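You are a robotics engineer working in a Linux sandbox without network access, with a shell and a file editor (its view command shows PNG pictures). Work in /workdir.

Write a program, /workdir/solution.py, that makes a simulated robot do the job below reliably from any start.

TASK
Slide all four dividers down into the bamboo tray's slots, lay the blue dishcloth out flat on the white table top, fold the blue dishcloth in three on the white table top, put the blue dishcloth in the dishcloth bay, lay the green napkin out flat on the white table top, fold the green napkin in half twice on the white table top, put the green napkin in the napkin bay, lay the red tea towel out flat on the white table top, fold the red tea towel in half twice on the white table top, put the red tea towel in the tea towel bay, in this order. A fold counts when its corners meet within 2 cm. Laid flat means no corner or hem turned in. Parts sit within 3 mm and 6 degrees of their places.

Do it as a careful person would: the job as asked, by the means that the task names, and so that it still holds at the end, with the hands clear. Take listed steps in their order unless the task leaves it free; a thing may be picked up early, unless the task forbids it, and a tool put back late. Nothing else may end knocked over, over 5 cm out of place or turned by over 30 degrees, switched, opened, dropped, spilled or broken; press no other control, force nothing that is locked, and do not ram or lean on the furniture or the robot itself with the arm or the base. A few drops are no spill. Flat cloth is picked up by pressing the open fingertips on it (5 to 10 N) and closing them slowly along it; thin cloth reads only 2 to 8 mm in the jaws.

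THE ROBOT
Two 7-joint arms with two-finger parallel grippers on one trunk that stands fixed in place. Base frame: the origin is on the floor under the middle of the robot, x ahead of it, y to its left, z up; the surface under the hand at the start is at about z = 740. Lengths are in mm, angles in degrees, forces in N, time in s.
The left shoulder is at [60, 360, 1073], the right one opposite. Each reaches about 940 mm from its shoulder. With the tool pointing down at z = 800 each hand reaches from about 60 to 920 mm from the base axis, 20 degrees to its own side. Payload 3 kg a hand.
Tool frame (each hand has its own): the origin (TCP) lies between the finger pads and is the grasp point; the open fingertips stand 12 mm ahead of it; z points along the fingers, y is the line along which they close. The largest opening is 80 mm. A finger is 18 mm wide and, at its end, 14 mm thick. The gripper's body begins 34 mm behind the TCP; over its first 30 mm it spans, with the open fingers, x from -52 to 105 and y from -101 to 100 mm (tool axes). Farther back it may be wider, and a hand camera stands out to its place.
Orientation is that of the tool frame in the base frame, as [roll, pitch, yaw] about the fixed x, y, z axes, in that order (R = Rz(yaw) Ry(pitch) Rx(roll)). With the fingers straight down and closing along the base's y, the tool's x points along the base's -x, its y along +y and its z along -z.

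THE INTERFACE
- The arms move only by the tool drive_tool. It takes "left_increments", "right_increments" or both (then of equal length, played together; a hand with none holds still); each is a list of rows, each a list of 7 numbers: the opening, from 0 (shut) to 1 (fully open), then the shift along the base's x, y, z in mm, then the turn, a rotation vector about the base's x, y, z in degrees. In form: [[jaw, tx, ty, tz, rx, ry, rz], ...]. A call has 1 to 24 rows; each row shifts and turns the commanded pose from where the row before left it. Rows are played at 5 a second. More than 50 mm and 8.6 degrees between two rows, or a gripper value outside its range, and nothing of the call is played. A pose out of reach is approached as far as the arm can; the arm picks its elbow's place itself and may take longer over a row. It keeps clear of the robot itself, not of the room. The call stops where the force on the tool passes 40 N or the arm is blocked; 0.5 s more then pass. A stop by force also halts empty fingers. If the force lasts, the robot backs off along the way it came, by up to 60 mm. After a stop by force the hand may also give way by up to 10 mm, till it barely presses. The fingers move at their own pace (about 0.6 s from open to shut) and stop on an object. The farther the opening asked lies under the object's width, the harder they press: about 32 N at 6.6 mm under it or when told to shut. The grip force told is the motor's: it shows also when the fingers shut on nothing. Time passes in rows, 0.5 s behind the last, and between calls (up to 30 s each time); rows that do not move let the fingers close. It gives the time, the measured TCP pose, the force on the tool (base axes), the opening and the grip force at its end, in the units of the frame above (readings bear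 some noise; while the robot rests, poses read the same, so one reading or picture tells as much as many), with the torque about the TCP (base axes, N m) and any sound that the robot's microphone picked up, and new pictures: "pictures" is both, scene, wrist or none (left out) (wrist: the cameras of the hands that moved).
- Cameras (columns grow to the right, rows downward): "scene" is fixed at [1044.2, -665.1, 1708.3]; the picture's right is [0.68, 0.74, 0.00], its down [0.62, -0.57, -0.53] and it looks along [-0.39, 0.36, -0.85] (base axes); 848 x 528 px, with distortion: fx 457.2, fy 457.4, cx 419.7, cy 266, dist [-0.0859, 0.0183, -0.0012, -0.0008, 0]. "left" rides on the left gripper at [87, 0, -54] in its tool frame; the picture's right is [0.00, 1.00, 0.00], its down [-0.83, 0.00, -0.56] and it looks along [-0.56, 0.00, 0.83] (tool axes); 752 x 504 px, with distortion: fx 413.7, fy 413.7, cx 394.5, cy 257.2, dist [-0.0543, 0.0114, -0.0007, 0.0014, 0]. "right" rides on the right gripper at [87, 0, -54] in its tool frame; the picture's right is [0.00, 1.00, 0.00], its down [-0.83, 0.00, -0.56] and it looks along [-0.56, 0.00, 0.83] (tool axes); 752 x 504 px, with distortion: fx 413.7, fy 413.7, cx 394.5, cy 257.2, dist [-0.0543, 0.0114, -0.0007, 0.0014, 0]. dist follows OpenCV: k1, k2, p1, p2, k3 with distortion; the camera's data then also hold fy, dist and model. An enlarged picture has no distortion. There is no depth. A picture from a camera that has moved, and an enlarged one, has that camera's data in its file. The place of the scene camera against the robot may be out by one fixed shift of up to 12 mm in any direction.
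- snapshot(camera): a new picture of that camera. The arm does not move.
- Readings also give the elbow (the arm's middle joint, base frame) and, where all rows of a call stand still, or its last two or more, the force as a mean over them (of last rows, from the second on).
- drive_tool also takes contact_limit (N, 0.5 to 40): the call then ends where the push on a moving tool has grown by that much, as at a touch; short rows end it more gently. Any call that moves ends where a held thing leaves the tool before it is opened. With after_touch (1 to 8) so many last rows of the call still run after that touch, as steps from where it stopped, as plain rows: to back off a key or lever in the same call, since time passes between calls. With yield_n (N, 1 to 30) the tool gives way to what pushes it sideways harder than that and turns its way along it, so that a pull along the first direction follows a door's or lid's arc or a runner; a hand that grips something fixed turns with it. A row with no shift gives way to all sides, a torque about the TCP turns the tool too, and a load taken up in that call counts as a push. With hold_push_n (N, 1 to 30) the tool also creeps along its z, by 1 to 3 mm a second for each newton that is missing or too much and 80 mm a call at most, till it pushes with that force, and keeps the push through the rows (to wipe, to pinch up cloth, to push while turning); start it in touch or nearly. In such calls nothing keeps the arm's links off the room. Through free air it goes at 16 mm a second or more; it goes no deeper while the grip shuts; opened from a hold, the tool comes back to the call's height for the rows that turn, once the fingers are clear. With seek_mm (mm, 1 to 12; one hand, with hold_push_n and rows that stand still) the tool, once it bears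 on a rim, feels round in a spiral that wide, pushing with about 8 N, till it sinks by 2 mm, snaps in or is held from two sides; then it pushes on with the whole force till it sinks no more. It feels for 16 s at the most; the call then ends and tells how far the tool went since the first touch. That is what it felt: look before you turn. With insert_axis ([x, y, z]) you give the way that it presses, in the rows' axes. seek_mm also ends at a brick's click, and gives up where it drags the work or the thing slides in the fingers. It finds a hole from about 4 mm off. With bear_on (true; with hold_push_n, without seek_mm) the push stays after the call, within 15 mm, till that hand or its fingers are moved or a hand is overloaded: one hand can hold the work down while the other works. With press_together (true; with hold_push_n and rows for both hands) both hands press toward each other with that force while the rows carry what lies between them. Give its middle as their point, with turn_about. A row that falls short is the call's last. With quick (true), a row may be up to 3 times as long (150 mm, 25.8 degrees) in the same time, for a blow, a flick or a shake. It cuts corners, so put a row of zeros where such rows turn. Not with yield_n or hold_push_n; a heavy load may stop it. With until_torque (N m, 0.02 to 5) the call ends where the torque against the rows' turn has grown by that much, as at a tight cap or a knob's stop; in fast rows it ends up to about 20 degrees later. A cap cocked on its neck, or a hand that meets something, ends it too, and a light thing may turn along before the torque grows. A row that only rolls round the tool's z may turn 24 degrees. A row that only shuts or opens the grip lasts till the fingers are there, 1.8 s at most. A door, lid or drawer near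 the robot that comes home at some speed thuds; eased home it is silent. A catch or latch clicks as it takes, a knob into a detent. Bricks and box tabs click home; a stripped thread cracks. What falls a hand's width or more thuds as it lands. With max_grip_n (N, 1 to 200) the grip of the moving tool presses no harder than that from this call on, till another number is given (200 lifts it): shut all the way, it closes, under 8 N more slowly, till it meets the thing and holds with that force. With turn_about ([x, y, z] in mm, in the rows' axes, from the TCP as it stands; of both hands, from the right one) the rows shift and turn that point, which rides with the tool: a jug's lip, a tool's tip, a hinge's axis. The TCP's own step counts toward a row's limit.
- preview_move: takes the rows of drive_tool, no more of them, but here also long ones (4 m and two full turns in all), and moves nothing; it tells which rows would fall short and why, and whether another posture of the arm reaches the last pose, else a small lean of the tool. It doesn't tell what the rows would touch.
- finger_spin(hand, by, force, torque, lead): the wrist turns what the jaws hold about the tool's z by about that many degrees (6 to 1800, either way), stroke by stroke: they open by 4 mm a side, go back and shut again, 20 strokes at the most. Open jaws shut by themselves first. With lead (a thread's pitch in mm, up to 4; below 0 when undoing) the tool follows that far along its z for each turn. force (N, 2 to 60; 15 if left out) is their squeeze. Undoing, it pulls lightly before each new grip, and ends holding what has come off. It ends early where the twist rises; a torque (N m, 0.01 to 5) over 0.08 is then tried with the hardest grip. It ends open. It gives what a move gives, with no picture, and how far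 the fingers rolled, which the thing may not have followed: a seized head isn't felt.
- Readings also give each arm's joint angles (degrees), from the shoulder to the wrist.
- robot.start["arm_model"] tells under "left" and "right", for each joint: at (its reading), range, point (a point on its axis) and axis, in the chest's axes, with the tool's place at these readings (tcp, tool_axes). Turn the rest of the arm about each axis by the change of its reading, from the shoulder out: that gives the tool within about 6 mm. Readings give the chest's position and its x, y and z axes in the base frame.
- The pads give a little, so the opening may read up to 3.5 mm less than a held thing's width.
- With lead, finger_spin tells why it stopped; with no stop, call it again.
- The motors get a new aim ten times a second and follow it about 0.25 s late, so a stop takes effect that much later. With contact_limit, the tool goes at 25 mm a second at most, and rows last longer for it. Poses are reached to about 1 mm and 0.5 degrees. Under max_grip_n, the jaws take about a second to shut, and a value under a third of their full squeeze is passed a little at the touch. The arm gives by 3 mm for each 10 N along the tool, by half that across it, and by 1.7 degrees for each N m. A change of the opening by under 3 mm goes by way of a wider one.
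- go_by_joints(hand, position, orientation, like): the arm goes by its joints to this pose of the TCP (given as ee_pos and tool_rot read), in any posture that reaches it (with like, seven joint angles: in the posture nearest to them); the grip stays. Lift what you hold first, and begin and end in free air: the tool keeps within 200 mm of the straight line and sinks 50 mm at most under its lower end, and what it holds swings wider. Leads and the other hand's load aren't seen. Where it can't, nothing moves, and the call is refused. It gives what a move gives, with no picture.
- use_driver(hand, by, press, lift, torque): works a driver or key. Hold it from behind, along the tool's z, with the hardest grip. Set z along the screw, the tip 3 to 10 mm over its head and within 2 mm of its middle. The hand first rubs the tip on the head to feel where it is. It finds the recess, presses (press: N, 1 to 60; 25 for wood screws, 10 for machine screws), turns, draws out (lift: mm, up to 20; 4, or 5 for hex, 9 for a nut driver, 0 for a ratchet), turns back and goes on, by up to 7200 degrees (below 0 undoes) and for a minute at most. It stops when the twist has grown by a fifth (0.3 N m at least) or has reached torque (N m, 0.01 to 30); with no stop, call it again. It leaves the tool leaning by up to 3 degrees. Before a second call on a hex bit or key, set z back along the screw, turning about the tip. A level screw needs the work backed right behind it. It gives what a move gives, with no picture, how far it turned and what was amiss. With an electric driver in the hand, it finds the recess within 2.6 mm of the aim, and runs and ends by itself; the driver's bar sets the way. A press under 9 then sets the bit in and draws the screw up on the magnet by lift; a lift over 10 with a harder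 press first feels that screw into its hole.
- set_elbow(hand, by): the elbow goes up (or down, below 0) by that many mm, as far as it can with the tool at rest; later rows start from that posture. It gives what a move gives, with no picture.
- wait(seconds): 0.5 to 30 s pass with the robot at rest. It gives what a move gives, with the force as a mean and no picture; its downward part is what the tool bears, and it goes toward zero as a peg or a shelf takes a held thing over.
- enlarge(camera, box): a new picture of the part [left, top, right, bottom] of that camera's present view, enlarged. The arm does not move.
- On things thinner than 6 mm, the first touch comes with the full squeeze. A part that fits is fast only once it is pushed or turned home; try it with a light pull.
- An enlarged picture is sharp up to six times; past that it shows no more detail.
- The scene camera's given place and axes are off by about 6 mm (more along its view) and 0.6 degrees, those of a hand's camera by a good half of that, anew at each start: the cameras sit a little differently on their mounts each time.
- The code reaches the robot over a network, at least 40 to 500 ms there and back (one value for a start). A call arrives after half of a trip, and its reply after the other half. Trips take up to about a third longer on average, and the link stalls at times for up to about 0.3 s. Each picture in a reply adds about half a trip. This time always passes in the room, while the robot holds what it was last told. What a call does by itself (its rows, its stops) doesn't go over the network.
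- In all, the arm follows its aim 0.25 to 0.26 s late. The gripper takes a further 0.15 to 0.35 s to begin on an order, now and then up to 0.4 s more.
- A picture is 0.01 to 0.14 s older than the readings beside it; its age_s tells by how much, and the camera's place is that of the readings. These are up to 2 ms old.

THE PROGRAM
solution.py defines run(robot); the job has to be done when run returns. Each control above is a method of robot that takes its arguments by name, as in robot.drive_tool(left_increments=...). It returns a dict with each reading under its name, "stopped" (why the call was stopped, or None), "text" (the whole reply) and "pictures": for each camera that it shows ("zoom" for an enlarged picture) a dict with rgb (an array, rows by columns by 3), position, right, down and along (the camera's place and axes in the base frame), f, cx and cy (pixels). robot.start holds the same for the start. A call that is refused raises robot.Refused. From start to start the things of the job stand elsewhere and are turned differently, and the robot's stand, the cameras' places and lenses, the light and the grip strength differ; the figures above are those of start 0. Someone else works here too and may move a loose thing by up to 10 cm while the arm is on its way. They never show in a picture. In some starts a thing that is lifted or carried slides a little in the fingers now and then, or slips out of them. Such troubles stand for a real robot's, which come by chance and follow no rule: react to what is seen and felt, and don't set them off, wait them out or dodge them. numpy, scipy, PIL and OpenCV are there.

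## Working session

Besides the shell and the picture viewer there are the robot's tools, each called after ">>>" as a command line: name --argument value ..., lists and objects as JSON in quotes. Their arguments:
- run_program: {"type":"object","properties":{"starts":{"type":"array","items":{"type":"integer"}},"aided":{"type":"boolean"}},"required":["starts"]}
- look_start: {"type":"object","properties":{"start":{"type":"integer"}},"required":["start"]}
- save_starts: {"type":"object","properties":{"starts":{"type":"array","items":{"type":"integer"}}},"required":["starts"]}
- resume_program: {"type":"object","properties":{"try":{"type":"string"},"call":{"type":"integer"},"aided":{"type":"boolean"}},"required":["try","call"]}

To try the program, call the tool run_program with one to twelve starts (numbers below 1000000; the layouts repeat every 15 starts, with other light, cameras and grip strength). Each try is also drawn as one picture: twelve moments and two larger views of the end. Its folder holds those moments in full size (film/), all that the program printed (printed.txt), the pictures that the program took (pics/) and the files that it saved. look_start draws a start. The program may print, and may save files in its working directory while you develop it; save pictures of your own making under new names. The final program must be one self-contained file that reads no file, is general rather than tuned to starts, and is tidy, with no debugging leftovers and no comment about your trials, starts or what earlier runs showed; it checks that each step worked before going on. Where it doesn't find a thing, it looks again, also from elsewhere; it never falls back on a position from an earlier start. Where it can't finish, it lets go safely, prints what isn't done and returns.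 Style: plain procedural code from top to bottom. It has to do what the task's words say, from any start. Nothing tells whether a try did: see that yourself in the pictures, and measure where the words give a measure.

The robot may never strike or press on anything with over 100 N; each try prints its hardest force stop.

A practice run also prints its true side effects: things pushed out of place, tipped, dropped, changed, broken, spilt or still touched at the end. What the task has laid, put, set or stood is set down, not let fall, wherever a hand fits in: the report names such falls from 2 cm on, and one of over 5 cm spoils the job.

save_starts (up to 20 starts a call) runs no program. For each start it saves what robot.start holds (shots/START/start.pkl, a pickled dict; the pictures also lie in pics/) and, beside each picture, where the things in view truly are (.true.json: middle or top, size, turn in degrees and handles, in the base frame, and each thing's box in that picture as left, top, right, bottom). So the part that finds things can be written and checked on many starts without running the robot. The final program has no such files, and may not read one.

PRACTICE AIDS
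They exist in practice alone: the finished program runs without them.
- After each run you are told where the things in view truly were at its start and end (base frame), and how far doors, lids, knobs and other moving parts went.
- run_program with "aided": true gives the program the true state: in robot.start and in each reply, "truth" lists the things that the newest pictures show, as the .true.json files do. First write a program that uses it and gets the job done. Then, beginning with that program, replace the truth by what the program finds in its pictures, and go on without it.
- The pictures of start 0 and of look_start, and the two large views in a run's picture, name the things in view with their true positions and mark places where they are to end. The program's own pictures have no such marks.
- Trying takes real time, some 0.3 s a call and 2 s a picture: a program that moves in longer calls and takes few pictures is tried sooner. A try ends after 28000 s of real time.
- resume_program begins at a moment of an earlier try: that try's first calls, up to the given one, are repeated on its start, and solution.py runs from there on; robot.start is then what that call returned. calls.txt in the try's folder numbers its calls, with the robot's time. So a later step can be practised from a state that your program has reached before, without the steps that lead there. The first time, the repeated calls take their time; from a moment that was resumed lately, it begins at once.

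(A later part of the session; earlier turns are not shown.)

View /workdir/tmp/m.png

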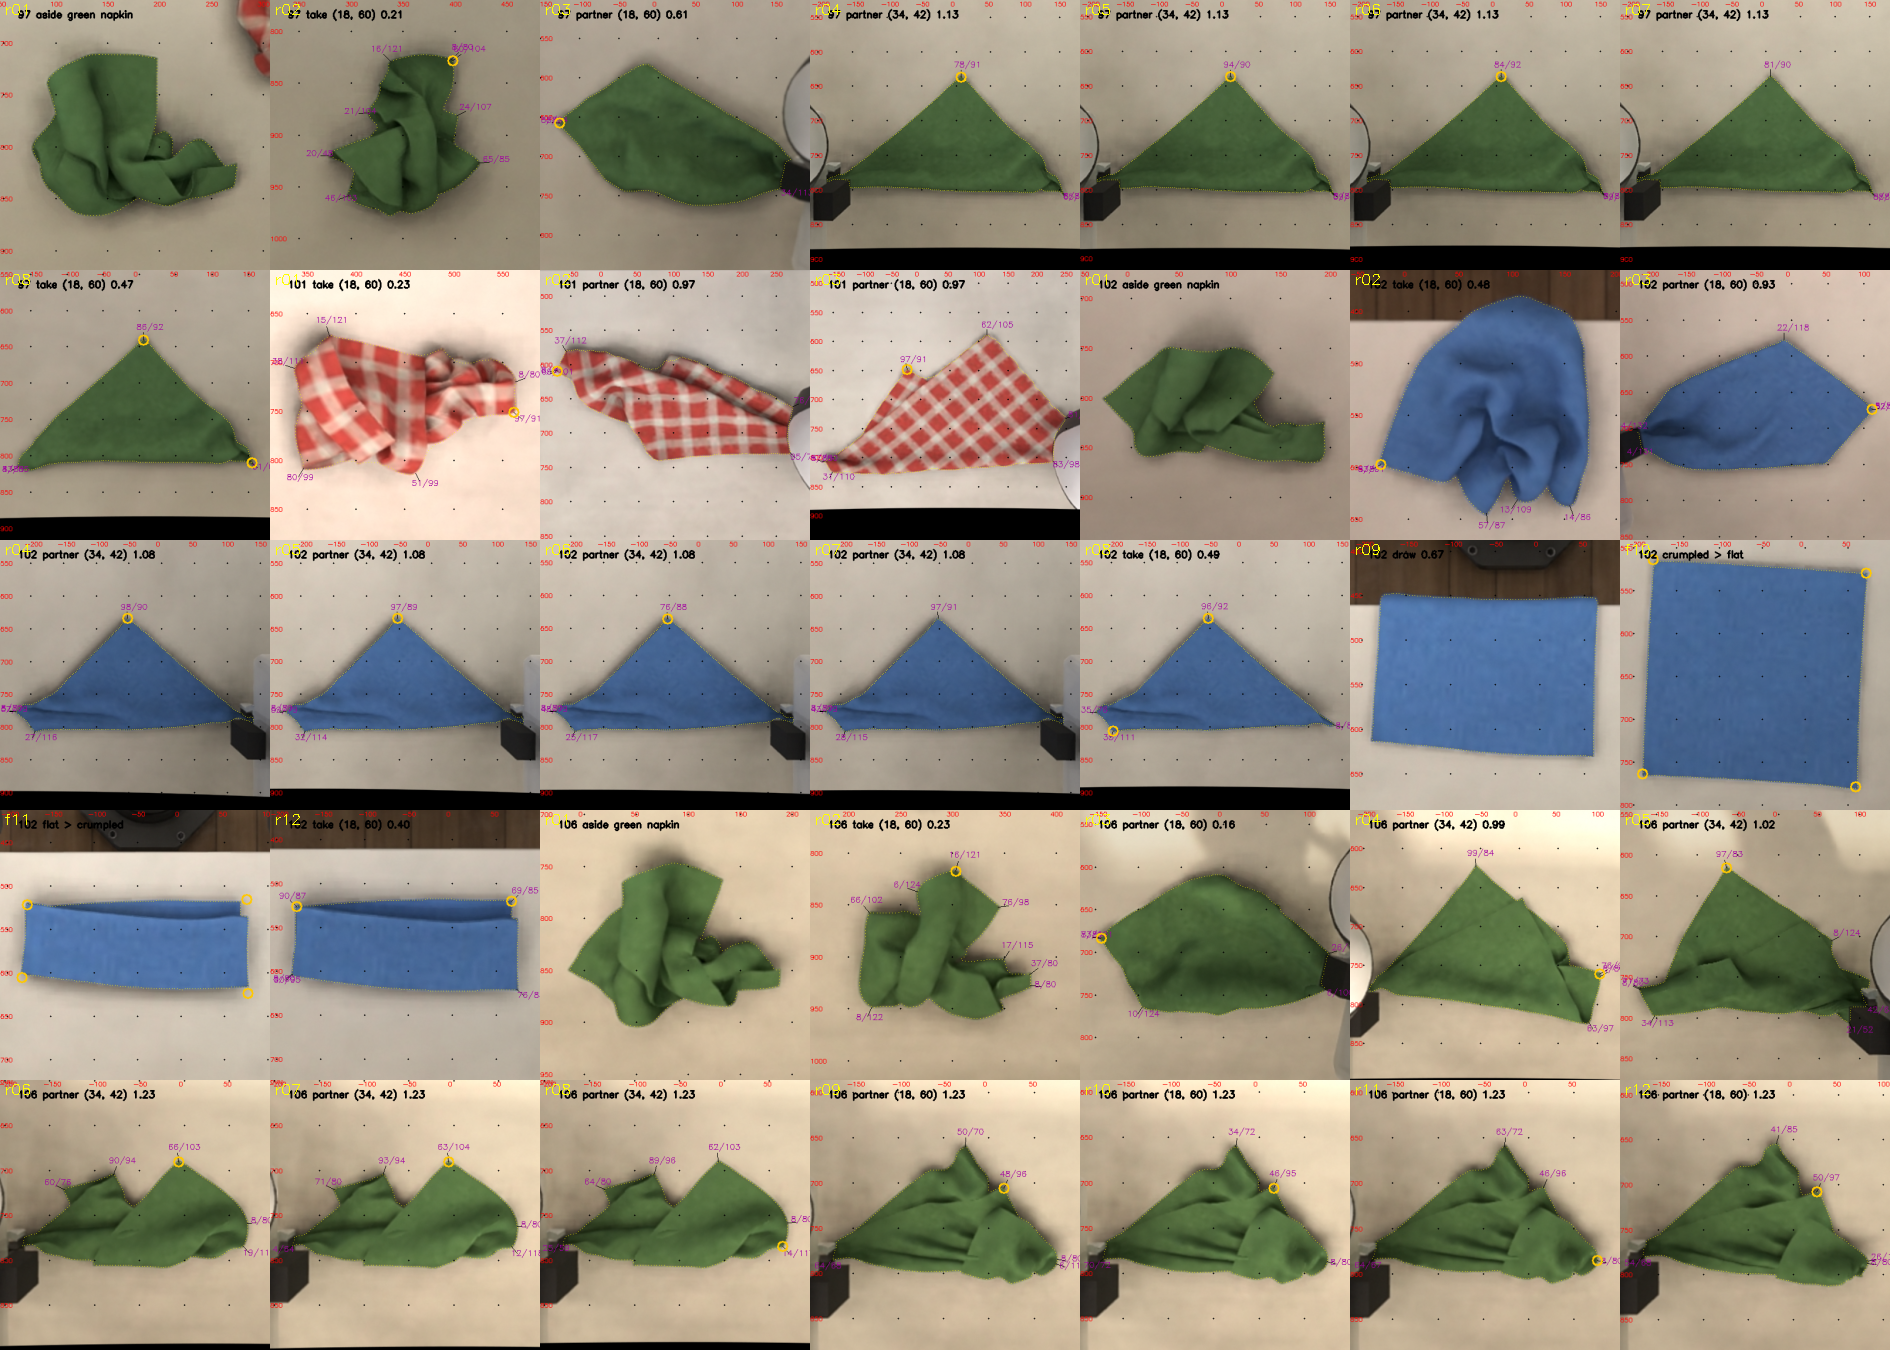

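```bash
cd /workdir && ls && wc -l src/*.py && cat src/a_motion.py src/b_camera.py
```

```text
__pycache__
build.py
crop.py
dev.py
exp.py
exp2.py
exp3.py
exp4.py
exp5.py
exp6.py
fake.py
fake2.py
fake3.py
fake4.py
final.py
head.py
last.sh
lib0.py
mont.py
old
old_f_handling.txt
pics
res1.py
res2.py
res3.py
res4.py
res5.py
res6.py
res7.py
res8.py
rounds.py
runs
shots
show.sh
solution.py
src
start0
t1.py
t2.py
t3.py
t4.py
t5.py
t6.py
ti.sh
tmp
  187 src/a_motion.py
  111 src/b_camera.py
  240 src/c_wood.py
  362 src/d_dividers.py
  135 src/e_outline.py
  195 src/f_handling.py
  239 src/g_flatten.py
  193 src/h_folding.py
   35 src/i_run.py
 1697 total
import itertools
import math

import cv2
import numpy as np
from scipy import ndimage, optimize
from scipy.spatial.transform import Rotation

# Lengths are in mm, angles in degrees, forces in N; places are in the robot's base frame.
HANDS = ("left", "right")
DOWN = np.diag([-1.0, 1.0, -1.0])
UP = np.array([0.0, 0.0, 1.0])
SHOULDER = {"left": np.array([60.0, 360.0, 1073.0]), "right": np.array([60.0, -360.0, 1073.0])}
CAMERA_IN_TOOL = np.array([87.0, 0.0, -54.0])
CAMERA_PITCH = 34.3
FINGERTIP = 12.0
TABLE = 740.0

state = {}


# ---------------------------------------------------------------- geometry

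def unit(v):
    return np.asarray(v, float) / max(np.linalg.norm(v), 1e-9)


def heading(angle):
    return np.array([math.cos(math.radians(angle)), math.sin(math.radians(angle)), 0.0])


def bearing(v):
    return math.degrees(math.atan2(v[1], v[0]))


def wrap(angle, period=360.0):
    return (angle + period / 2) % period - period / 2


def turn(axis, angle):
    return Rotation.from_rotvec(unit(axis) * angle, degrees=True).as_matrix()


def at(p, z):
    return np.array([p[0], p[1], z], float)


def tool(yaw, lean=0.0, toward=0.0):
    """Fingers down, turned by yaw, their tips then swung by lean toward the given bearing."""
    return turn(heading(toward - 90), lean) @ turn(UP, yaw) @ DOWN


def reach_margin(hand, p, R):
    """How much farther the arm could stretch at this tool pose."""
    flange = np.asarray(p) - 207 * R[:, 2] - SHOULDER[hand]
    along = flange @ R[:, 2]
    return 700 - math.hypot(along, np.linalg.norm(flange - along * R[:, 2]) - 88)


# ---------------------------------------------------------------- motion

def position(hand):
    return np.array(state["reply"][hand + "_ee_pos"], float)


def orientation(hand):
    return Rotation.from_euler("xyz", state["reply"][hand + "_tool_rot"], degrees=True).as_matrix()


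def opening(hand):
    return state["reply"][hand + "_grip_width"]


def aim(hand):
    return state["aim"][hand]


def take_reply(reply):
    """Keep the newest readings, and hold the tracked aim of each hand close to where it really is."""
    state["reply"] = reply
    for hand in HANDS:
        p, R, jaw = aim(hand)
        miss = position(hand) - p
        twist = Rotation.from_matrix(orientation(hand) @ R.T).as_rotvec()
        gain = 1.0 if np.linalg.norm(miss) > 2.5 or np.linalg.norm(twist) > 0.02 else 0.3
        state["aim"][hand] = (p + gain * miss, Rotation.from_rotvec(gain * twist).as_matrix() @ R, jaw)
    return reply


def way(hand, p=None, R=None, jaw=None, speed=240.0, rows=1):
    """A waypoint of one hand; what is left out stays as it is. jaw is the opening in mm."""
    return {hand: (p, R, jaw), "speed": speed, "rows": rows}


def both(*ways):
    """Waypoints of different hands, to be reached together."""
    joined = {key: value for w in ways for key, value in w.items()}
    return {**joined, "speed": min(w["speed"] for w in ways), "rows": max(w["rows"] for w in ways)}


def yaw_and_swing(hand, R):
    """An orientation as a turn about the vertical, within the wrist's range, followed by a swing of the fingers."""
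    quaternion = Rotation.from_matrix(R @ DOWN).as_quat()
    middle = 40.0 if hand == "right" else -40.0
    yaw = middle + wrap(2 * bearing(quaternion[[3, 2]]) - middle)
    return np.r_[yaw, Rotation.from_matrix(R @ tool(yaw).T).as_rotvec(degrees=True)]


def go(*ways, pictures=None, tries=3, **options):
    """Drive through the waypoints in as few calls as possible; a plain move that falls short is taken up again."""
    hands = [h for h in HANDS if any(h in w for w in ways)]
    quick = any(w["speed"] > 250 for w in ways)
    now = dict(state["aim"])
    steps = []
    for w in ways:
        legs, count = {}, w["rows"]
        for h in hands:
            goal = [now[h][i] if v is None else v for i, v in enumerate(w.get(h, (None,) * 3))]
            legs[h] = [np.r_[p, yaw_and_swing(h, R), jaw] for p, R, jaw in (now[h], goal)]
            change = legs[h][1] - legs[h][0]
            count = max(count, math.ceil(np.linalg.norm(change[:3]) * 5 / w["speed"] - 1e-6),
                        math.ceil(1.1 * np.linalg.norm(change[3:7]) / (8.0 * max(1.0, w["speed"] / 250))))
        for k in range(count):
            rows = {}
            for h, (first, last) in legs.items():
                v = first + (last - first) * (k + 1) / count
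                R = Rotation.from_rotvec(v[4:7], degrees=True).as_matrix() @ tool(v[3])
                spin = Rotation.from_matrix(R @ now[h][1].T).as_rotvec(degrees=True)
                rows[h] = [float(np.clip(v[7] / 80, 0, 1)), *map(float, v[:3] - now[h][0]), *map(float, spin)]
                now[h] = (v[:3], R, v[7])
            steps.append((rows, dict(now)))
    for first in range(0, len(steps), 24):
        part = steps[first:first + 24]
        arguments = {h + "_increments": [rows[h] for rows, _ in part] for h in hands}
        if pictures and first + 24 >= len(steps):
            arguments["pictures"] = pictures
        state["aim"] = {**state["aim"], **{h: part[-1][1][h] for h in hands}}
        reply = take_reply(state["robot"].drive_tool(**arguments, **options, **({"quick": True} if quick else {})))
        if reply["stopped"]:
            break
        misses = [max(np.linalg.norm(position(h) - aims[h][0]) for h in hands) for _, aims in part]
        if misses[-1] > 15 and tries > 1 and not options:
            note("short", np.round(misses), tries)
            rest = steps[first + int(np.argmin(misses)):]
            return go(*[both(*[way(h, *aims[h]) for h in hands]) for _, aims in rest], pictures=pictures, tries=tries - 1)
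    return reply


def begin(robot):
    state.update(robot=robot, reply=robot.start, aim={}, filled=[], mount={h: np.zeros(6) for h in HANDS})
    for hand in HANDS:
        shut = robot.start[hand + "_finger_force"] > 5
        state["aim"][hand] = (position(hand), orientation(hand), 0.0 if shut else min(opening(hand), 80.0))


def camera_pose(p, yaw, tilt=0.0):
    """The tool pose that puts a hand's camera at p, looking down; tilt swings its view toward yaw."""
    R = tool(yaw, tilt - CAMERA_PITCH, yaw)
    return np.asarray(p, float) - R @ CAMERA_IN_TOOL, R


def park(hand):
    side = 1 if hand == "left" else -1
    return way(hand, [420, 470 * side, 1050], tool(0), speed=450)


def unwind(hand):
    """Bring an arm whose shoulder has wound itself round back to its plain posture; the hand has to be in free air."""
    if abs(state["reply"][hand + "_joint angles"][2]) > 60:
        note("unwind", hand, state["reply"][hand + "_joint angles"])
        try:
            take_reply(state["robot"].go_by_joints(hand=hand, position=[630, 340 if hand == "left" else -340, 1010],
                                                   orientation=[180, 0, 180], like=[0, 10, 0, 115, 0, 55, 0]))
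        except state["robot"].Refused:
            pass


def viewpoint(hand, target, height, yaw, tilts=(0, 12, 24, 34)):
    """A tool pose in reach from which the camera has the target in view, as steeply as can be."""
    inward = unit(at(SHOULDER[hand] - at(target, 0), 0))
    for shift in range(0, 600, 20):
        for tilt in tilts:
            eye = at(target, TABLE + height) - heading(yaw) * height * math.tan(math.radians(tilt)) * 0.85
            p, R = camera_pose(eye + shift * inward, yaw, tilt)
            if reach_margin(hand, p, R) > 8:
                return p, R
    return p, R


# ---------------------------------------------------------------- cameras

def project(cam, points):
    """Pixel coordinates of points of the base frame."""
    d = np.asarray(points, float) - cam["position"]
    depth = np.maximum(d @ cam["along"], 1.0)
    x, y = np.clip(d @ cam["right"] / depth, -1.4, 1.4), np.clip(d @ cam["down"] / depth, -1.4, 1.4)
    if cam.get("dist") is not None:
        k1, k2, p1, p2, k3 = cam["dist"]
        r2 = x * x + y * y
        gain = 1 + r2 * (k1 + r2 * (k2 + r2 * k3))
        x, y = (x * gain + 2 * p1 * x * y + p2 * (r2 + 2 * x * x),
                y * gain + p1 * (r2 + 2 * y * y) + 2 * p2 * x * y)
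    return np.stack([cam["f"] * x + cam["cx"], cam.get("fy", cam["f"]) * y + cam["cy"]], -1)


def sample(image, pixels, outside=0):
    """Values of a picture at an array of pixel coordinates."""
    pixels = np.asarray(pixels, np.float32)
    grid = pixels.reshape(-1, pixels.shape[-2], 2)
    values = cv2.remap(image, grid, None, cv2.INTER_LINEAR, borderValue=(outside,) * 3)
    return values.reshape(pixels.shape[:-1] + image.shape[2:])


def plane_grid(box, z, step=1.0):
    """Points of a level plane; rows run along x and columns along y."""
    xs, ys = np.meshgrid(np.arange(box[0], box[1], step), np.arange(box[2], box[3], step), indexing="ij")
    return np.stack([xs, ys, np.full_like(xs, z, dtype=float)], -1)


def remounted(cam, mount):
    """The camera shifted and turned in its own axes by three lengths and three angles."""
    axes = np.column_stack([cam["right"], cam["down"], cam["along"]])
    turned = axes @ Rotation.from_rotvec(mount[3:], degrees=True).as_matrix()
    return {**cam, "position": cam["position"] + axes @ mount[:3],
            "right": turned[:, 0], "down": turned[:, 1], "along": turned[:, 2]}


def finger_mask(cam, gap):
    """The pixels of a hand's camera that its own fingers may cover."""
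    c, s = math.cos(math.radians(CAMERA_PITCH)), math.sin(math.radians(CAMERA_PITCH))
    own = {**cam, "position": CAMERA_IN_TOOL, "right": np.array([0.0, 1.0, 0.0]),
           "down": np.array([-c, 0.0, -s]), "along": np.array([-s, 0.0, c])}
    mask = np.zeros(cam["rgb"].shape[:2], np.uint8)
    for side in (-1, 1):
        corners = [(x, side * (gap / 2 + y), z) for x in (-12, 12)
                   for y, z in ((-4, 14), (17, 14), (-4, -10), (18, -3), (4, -30), (38, -30))]
        cv2.fillConvexPoly(mask, cv2.convexHull(np.int32(project(own, corners))), 1)
    return mask > 0


def make_view(cam, gap):
    """A hand's picture with the table's colour taken as white, and the pixels that can be trusted."""
    valid = ~finger_mask(cam, gap)
    rgb = cam["rgb"].astype(np.float32) + 4
    spread = np.log(rgb.max(2) / rgb.min(2))
    light = rgb.mean(2)
    pale = valid & (spread < 0.33) & (light > 0.6 * np.percentile(light[valid], 90)) & (rgb.max(2) < 250)
    white = np.median(rgb[pale], 0) if pale.sum() > 2000 else np.full(3, np.percentile(light, 90))
    colour = (rgb / white).astype(np.float32)
    logs = np.log(cv2.GaussianBlur(colour, (0, 0), 0.7))
    return {**cam, "colour": colour, "logs": logs, "valid": valid.astype(np.float32)}


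def view_of(hand):
    """The newest picture of a hand's camera, ready for measuring."""
    cam = remounted(state["reply"]["pictures"][hand], state["mount"][hand])
    return make_view(cam, opening(hand))


def look(hand, target, height, yaw, *others, tilts=(0, 12, 24, 34)):
    """Bring a hand's camera over the target and take a picture; others are waypoints of the other hand."""
    go(both(way(hand, *viewpoint(hand, target, height, yaw, tilts), 80, speed=450), *others), pictures="wrist")
    return view_of(hand)


def seen(view, points):
    return sample(view["valid"], project(view, points)) > 0.99


def hue_and_depth(logs):
    """The hue (0 is red, 45 orange, 90 yellow) and the depth of a colour, whatever the light on it."""
    red, yellow = logs[..., 0] - logs[..., 1], logs[..., 1] - logs[..., 2]
    return np.degrees(np.arctan2(yellow, red)), np.hypot(red, yellow)


def is_bamboo(logs):
    hue, depth = hue_and_depth(logs)
    return (hue > 47) & (hue < 80) & (depth > 0.3)


def is_walnut(logs, yellowest=44):
    hue, depth = hue_and_depth(logs)
    return (hue > 8) & (hue < yellowest) & (depth > 0.17)


def is_table(logs):
    return (np.ptp(logs, axis=-1) < 0.22) & (logs.mean(-1) > -1.1)


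def table_map(views, box, z, step, test):
    """Per point of a level plane, the share of the pictures showing it in which it passes the test; nan if none does."""
    grid = plane_grid(box, z, step)
    votes, count = 0.0, 0.0
    for view in views:
        pixels = project(view, grid)
        shown = sample(view["valid"], pixels) > 0.99
        votes, count = votes + shown * test(sample(view["logs"], pixels)), count + shown
    return np.where(count > 0, votes / np.maximum(count, 1), np.nan)
```

```bash
cd /workdir && cat src/e_outline.py src/f_handling.py
```

```text
# ---------------------------------------------------------------- seeing the cloths

# For each cloth: the range of its hue, the least depth of its colour, its short and long side, the length of outline
# that gives a hem's direction, and whether it is to be folded in three rather than in half twice.
CLOTHS = {"blue dishcloth": {"hue": (-160, -100), "depth": 0.24, "sides": (250, 250), "leg": 12, "thirds": True},
          "green napkin": {"hue": (105, 165), "depth": 0.2, "sides": (250, 250), "leg": 12, "thirds": False},
          "red tea towel": {"hue": (-20, 20), "depth": 0.15, "sides": (260, 370), "leg": 24, "thirds": False}}


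def colour_test(name):
    def test(logs):
        hue, depth = hue_and_depth(logs)
        return (hue > CLOTHS[name]["hue"][0]) & (hue < CLOTHS[name]["hue"][1]) & (depth > CLOTHS[name]["depth"])
    return test


def outline_of(view, name, z=TABLE + 2):
    """The cloth's outline, anticlockwise in steps of 1 mm, and for each point whether the picture is cut off there."""
    x, y = view["position"][:2]
    box = (state["edge"] - 90, 1160, max(y - 620, state["tray"][1] - 200), min(y + 620, state["tray"][1] + 1120))
    pixels = project(view, plane_grid(box, z))
    shown = sample(view["valid"], pixels) > 0.99
    mask = cv2.morphologyEx(np.uint8(colour_test(name)(sample(view["logs"], pixels)) & shown), cv2.MORPH_OPEN, np.ones((2, 2)))
    if name == "red tea towel":
        mask = cv2.morphologyEx(mask, cv2.MORPH_CLOSE, cv2.getStructuringElement(cv2.MORPH_ELLIPSE, (45, 45)))
    contours = cv2.findContours(mask, cv2.RETR_EXTERNAL, cv2.CHAIN_APPROX_NONE)[0]
    if not contours or max(map(cv2.contourArea, contours)) < 600:
        return None, None
    cells = max(contours, key=cv2.contourArea)[:, 0, ::-1]
    cut = cv2.erode(np.uint8(shown), np.ones((7, 7)), borderValue=0)[tuple(cells.T)] == 0
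    points = ndimage.gaussian_filter1d(cells + [box[0] - 0.5, box[2] - 0.5], 1.0, axis=0, mode="wrap")
    run = np.r_[0, np.cumsum(np.linalg.norm(np.diff(points, axis=0), axis=1))]
    steps = np.arange(0, run[-1] + 0.5)
    outline = np.column_stack([np.interp(steps, run, points[:, 0]), np.interp(steps, run, points[:, 1]), 0 * steps + z])
    return outline, np.interp(steps, run, cut) > 0


def area_of(outline):
    return cv2.contourArea(np.float32(outline[:, :2]))


def middle_of(outline):
    moments = cv2.moments(np.float32(outline[:, :2]))
    return np.array([moments["m10"] / moments["m00"], moments["m01"] / moments["m00"], TABLE])


def corners_of(outline, cut, span=12):
    """The outline's corners, those most like a true corner of the cloth first.

    Each has its tip, the bearing that leads from there into the cloth, its angle and its rating from 0 to 1."""
    def shifted(k):
        return np.roll(outline, -k, 0)

    ahead, behind = shifted(9) - outline, outline - shifted(-9)
    bend = np.degrees(np.arctan2(np.cross(behind, ahead)[:, 2], (ahead * behind).sum(1)))
    peaks = (bend == ndimage.maximum_filter1d(bend, 17, mode="wrap")) & (bend > 35)
    corners = []
    for i in np.flatnonzero(peaks & ~ndimage.maximum_filter1d(cut, 21, mode="wrap")):
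        lines, straight = [], []
        for side in (1, -1):
            leg = outline.take(i + side * np.arange(3, 60), 0, mode="wrap")
            start, direction = leg[:span].mean(0), unit(leg[span - 3:span + 1].mean(0) - leg[:4].mean(0))
            astray = np.abs(np.cross(leg - start, direction)[:, 2]) > span / 12 + 0.12 * np.arange(len(leg))
            lines.append((start, direction))
            straight.append(3 + np.r_[astray, True].argmax())
        (a, u), (b, v) = lines
        angle = (bearing(v) - bearing(u)) % 360
        if 10 < angle < 150:
            tip = a + u * np.cross(b - a, v)[2] / np.cross(u, v)[2]
            blunt = np.linalg.norm(outline - tip, axis=1).min() * math.sin(math.radians(angle / 2)) / 0.7
            rating = (math.exp(-((angle - 88) / (45 if angle < 88 else 25)) ** 2) * math.exp(-(max(blunt - span / 10, 0) / 1.8) ** 2)
                      * min(1, min(straight) / 28) * min(1, 0.4 + sum(straight) / 150))
            corners.append({"tip": outline[i], "inward": bearing(u) + angle / 2, "angle": angle, "rating": rating})
    return sorted(corners, key=lambda c: -c["rating"])


def covers(outline, points):
    """Whether each point lies within the outline."""
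    origin = outline[:, :2].min(0) - 2
    mask = np.zeros(np.int32(np.ptp(outline[:, :2], axis=0) + 5), np.uint8)
    cv2.fillPoly(mask, [np.int32(outline[:, 1::-1] - origin[::-1] + 0.5)], 1)
    cells = np.clip(np.int32(np.asarray(points)[..., :2] - origin + 0.5), 0, np.array(mask.shape) - 1)
    return mask[cells[..., 0], cells[..., 1]] > 0


def quadrangle_of(outline):
    """The corners (near right, far right, far left, near left) in which the outline's four sides would meet."""
    box = np.array([at(p, outline[0, 2]) for p in cv2.boxPoints(cv2.minAreaRect(np.float32(outline[:, :2])))])
    box = box[np.argsort([bearing(p - box.mean(0)) for p in box])]
    box = np.roll(box, -np.argmin(box[:, 0] + box[:, 1]), 0)
    for _ in range(2):
        sides = np.roll(box, -1, 0) - box
        lengths = np.linalg.norm(sides, axis=1)
        along = ((outline[:, None] - box) * sides).sum(2) / lengths ** 2
        nearest = np.abs(np.cross(outline[:, None] - box, sides)[..., 2] / lengths).argmin(1)
        lines = []
        for k in range(4):
            points = outline[(nearest == k) & (np.abs(along[:, k] - 0.5) < 0.44), :2]
            if len(points) < 10:
                return box
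            line = cv2.fitLine(np.float32(points), cv2.DIST_HUBER, 1.5, 0.01, 0.01).ravel()
            lines.append((at(line[2:], outline[0, 2]), at(line[:2], 0)))
        crossings = [(a, u, b, v, np.cross(u, v)[2]) for (a, u), (b, v) in zip(lines[-1:] + lines[:-1], lines)]
        if min(abs(c[4]) for c in crossings) < 0.5:
            return box
        box = np.array([a + u * np.cross(b - a, v)[2] / sine for a, u, b, v, sine in crossings])
    return box


def side_lengths(corners):
    """The lengths of the right, far, left and near side."""
    return np.linalg.norm(np.roll(corners, -1, 0) - corners, axis=1)


def departure(outline, corners):
    """How far the outline strays from the quadrangle, and the quadrangle's corners from the outline."""
    polygon = np.float32(corners[:, :2])
    astray = max(abs(cv2.pointPolygonTest(polygon, tuple(map(float, p[:2])), True)) for p in outline[::3])
    return astray, max(np.linalg.norm(outline - c, axis=1).min() for c in corners)


def seen_along(corners, direction):
    """The same corners, beginning with the side that runs most nearly along this bearing."""
    sides = np.roll(corners, -1, 0) - corners
    return np.roll(corners, -np.argmax(sides @ heading(direction) / side_lengths(corners)), 0)


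def inner_points(outline):
    """Points of the table within the outline, and how far in each of them is."""
    low, high = outline.min(0) - 4, outline.max(0) + 4
    grid = plane_grid((low[0], high[0], low[1], high[1]), TABLE, 2.0)
    depths = 2 * ndimage.distance_transform_edt(covers(outline, grid))
    return grid[depths > 0], depths[depths > 0]


# ---------------------------------------------------------------- handling cloth

SIDE = {"left": 1, "right": -1}
OTHER = {"left": "right", "right": "left"}


def work_place(x, y=0.0):
    """A point of the table, with y counted from the line beside the tray on which the cloths are worked."""
    return np.array([x, np.clip(state["home"][1] + 505, -60, 60) + y, TABLE])


def reaching(hand, p, R):
    """The orientation R, leaning out no more than it must for the hand to reach p."""
    axis = heading(bearing(np.asarray(p) - SHOULDER[hand]) - 90)
    leans = np.arange(0, 71, 2.0)
    margins = [reach_margin(hand, p, turn(axis, lean) @ R) for lean in leans]
    return turn(axis, leans[np.argmax(np.minimum(margins, 8))]) @ R


def carry(hand, p, R, **pace):
    return way(hand, p, reaching(hand, p, R), **pace)


def has_cloth(hand):
    return aim(hand)[2] < 0.1 and 0.8 < opening(hand) < 40


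def both_hold():
    return all(map(has_cloth, HANDS))


def see_cloth(name, near, height):
    """Look down on a cloth till all of it shows. Gives its outline, and where the picture cuts that off."""
    for _ in range(3):
        hand = "left" if near[1] > 0 else "right"
        back = 0 if inside_tray(near) else 0.15 * height
        view = look(hand, near - [back, 0, 0], height, -180 * SIDE[hand], park(OTHER[hand]))
        outline, cut = outline_of(view, name)
        if outline is None or not cut.any():
            break
        near, height = at((outline.min(0) + outline.max(0)) / 2, TABLE), height + 40
    return outline, cut


def find_cloth(name, near, height=480):
    """As see_cloth, but a cloth that isn't there is sought all over the table. The outline is None if it is nowhere."""
    outline, cut = see_cloth(name, near, height)
    for place in (work_place(680, 300), work_place(680, -100), at(state["tray"], TABLE), work_place(900, 100)):
        if outline is None:
            outline, cut = see_cloth(name, place, 540)
    return outline, cut


def over(spot, R, height=0.0):
    """Where the TCP is when the fingertips' lowest edge stands this high over cloth at the spot."""
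    edge = FINGERTIP * R[:, 2] - 9 * R[:, 0] * np.clip(R[2, 0] * 8, -1, 1)
    return at(spot, TABLE + 3 + height) - edge


def leaning(hand, spot, yaw, lean=0.0, most=24):
    """The orientation for a pinch, leaning only so that both fingertips stay level; None where the spot is out of reach."""
    for change in sorted(range(-50, 19, 2), key=abs):
        R = tool(yaw, lean + change, yaw)
        if -most <= lean + change <= 23 and reach_margin(hand, over(spot, R, 28), R) > 2:
            return R
    return None


def press_on(poses, gaps, force):
    """Set the fingertips down on the cloth; poses gives each hand's spot and orientation. Gives whether they got there."""
    def above(height, **pace):
        return both(*[way(hand, over(spot, R, height), R, **pace) for hand, (spot, R) in poses.items()])

    for hand in poses:
        unwind(hand)
    go(both(*[carry(hand, over(spot, R, 80), R, jaw=gaps[hand], speed=450) for hand, (spot, R) in poses.items()],
            *[park(hand) for hand in HANDS if hand not in poses and not has_cloth(hand)]))
    if any(inside_tray(spot, 40) for spot, _ in poses.values()):
        go(above(9, speed=25), contact_limit=4)
    else:
        go(above(28, speed=140), above(6, speed=60))
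    if any(np.linalg.norm((position(hand) - over(spot, R))[:2]) > 10 for hand, (spot, R) in poses.items()):
        note("press_on missed", [position(hand) - over(spot, R) for hand, (spot, R) in poses.items()])
        return False
    for _ in range(3):
        go(both(*[way(hand, rows=5) for hand in poses]), hold_push_n=force)
        if all(state["reply"][hand + "_force"][2] > force / 3 for hand in poses):
            break
    return True


def pinch(poses, gaps, force=7):
    """Press the open fingertips on the cloth and close them slowly along it. Gives whether every hand got hold."""
    if press_on(poses, gaps, force):
        for _ in range(3):
            if not go(both(*[way(hand, jaw=0, rows=3) for hand in poses]), hold_push_n=force)["stopped"]:
                break
    note("pinch", {h: (gaps[h], position(h)[2], opening(h)) for h in poses})
    return all(map(has_cloth, poses))


def rise(hands, height=70):
    go(both(*[carry(hand, aim(hand)[0] + height * UP, aim(hand)[1], speed=200) for hand in hands]))


def let_go(hands, gap=60):
    if hands:
        go(both(*[way(hand, jaw=gap) for hand in hands]))
        rise(hands)


def release(hands, outward, gap):
    """Undo a pinch: the finger on the cloth's side stays where it is while the other one opens toward the bearing."""
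    shifts = {hand: aim(hand)[1][:, 1] * (aim(hand)[1][:, 1] @ heading(outward)) * gap / 2 for hand in hands}
    go(both(*[way(hand, aim(hand)[0] + at(shifts[hand], 0), jaw=gap, rows=5) for hand in hands]),
       both(*[way(hand, rows=2) for hand in hands]))
    if state["reply"]["stopped"]:
        go(both(*[way(hand, jaw=gap) for hand in hands]))
    rise(hands, 90)


def set_down_cloth():
    """Lower whatever cloth is still held to the table, and let go with both hands."""
    held = [hand for hand in HANDS if has_cloth(hand)]
    if held:
        floor = TABLE + 35 + TRAY_RIM * any(inside_tray(aim(hand)[0], 110) for hand in held)
        go(both(*[carry(hand, at(aim(hand)[0], min(floor, aim(hand)[0][2])), aim(hand)[1], speed=150) for hand in held]))
    let_go(HANDS)


def take_heap(outline):
    """Pinch a cloth somewhere well within its outline, clear of the tray's walls. Gives the hand that holds it, or None."""
    points, depths = inner_points(outline)
    walls = distance_to(tray_shape()[1:], state["tray"], points + 30 * UP)
    merit = (np.minimum(depths, 45) - 3 * np.maximum(42 - walls, 0) - 3 * np.maximum(state["edge"] + 45 - points[:, 0], 0)
             - np.linalg.norm(points - points.mean(0), axis=1) / 10)
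    merits = {hand: merit - np.maximum(np.linalg.norm((points - SHOULDER[hand])[:, :2], axis=1) - 700, 0) ** 2 / 1000
              - 100 * (hand == "left") * inside_tray(points, 100) for hand in HANDS}
    hand = max(HANDS, key=lambda h: merits[h].max())
    spot = points[merits[hand].argmax()]
    gap = 70 if walls[merits[hand].argmax()] > 65 else 44
    R = leaning(hand, spot, bearing(spot - SHOULDER[hand]) - 180 * SIDE[hand], most=34)
    if R is not None and pinch({hand: (spot, R)}, {hand: gap}):
        return hand
    let_go([hand], gap)
    return None


def clear_work_area(names):
    """Move those of these cloths aside that lie where another one is to be spread out."""
    for name, aside in zip(names[::-1], (work_place(670, 430), work_place(880, 350))):
        near = work_place(750, 250)
        for _ in range(3):
            outline, _ = find_cloth(name, near)
            if outline is None or outline[:, 1].min() > work_place(0, 235)[1] - 40 * (outline[:, 0].min() > 790):
                break
            shot("aside " + name, outline)
            near, hand = middle_of(outline), take_heap(outline)
            if hand:
                R, height = aim(hand)[1], TABLE + 0.75 * CLOTHS[name]["sides"][1]
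                goal = aside if hand == "left" else work_place(680, 50)
                go(carry(hand, at(aim(hand)[0], height), R), carry(hand, at(goal, height), R), way(hand, rows=2),
                   carry(hand, at(goal, TABLE + 45), R, speed=150))
                near = at(position(hand), TABLE)
                set_down_cloth()


def hem_leans(axis, span):
    """The yaw and lean of each hand at a hem that runs from the right one to the left one; close together, they lean apart."""
    room = np.interp(wrap(axis - 90) + 90, [0, 45, 90, 135, 180], [255, 175, 175, 195, 285])
    lean = np.clip((room - span) / 6, 0, 17)
    return {hand: (axis - 90 - 90 * SIDE[hand], lean * (1 - 0.3 * SIDE[hand] * heading(axis)[0])) for hand in HANDS}


def hold(span, middle, height, axis, tilt=0.0, **pace):
    """The waypoint at which a held hem lies along this axis, this high over the place of its middle.

    tilt swings the fingertips to the right of the axis."""
    ways = []
    for hand, (yaw, lean) in hem_leans(axis, span).items():
        R = turn(heading(axis), -tilt) @ tool(yaw, lean, yaw)
        ways.append(carry(hand, over(middle + SIDE[hand] * span / 2 * heading(axis), R, height), R, **pace))
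    return both(*ways)


def swing(span, first, last, **pace):
    """Waypoints that take a held hem in small turns from one (middle, height, axis) to another."""
    count = max(math.ceil(abs(last[2] - first[2]) / 15), 1)
    return [hold(span, *[a + (b - a) * k / count for a, b in zip(first, last)], **pace) for k in range(count + 1)]


def axis_from(right, left):
    return wrap(bearing(left - right) - 90) + 90
```

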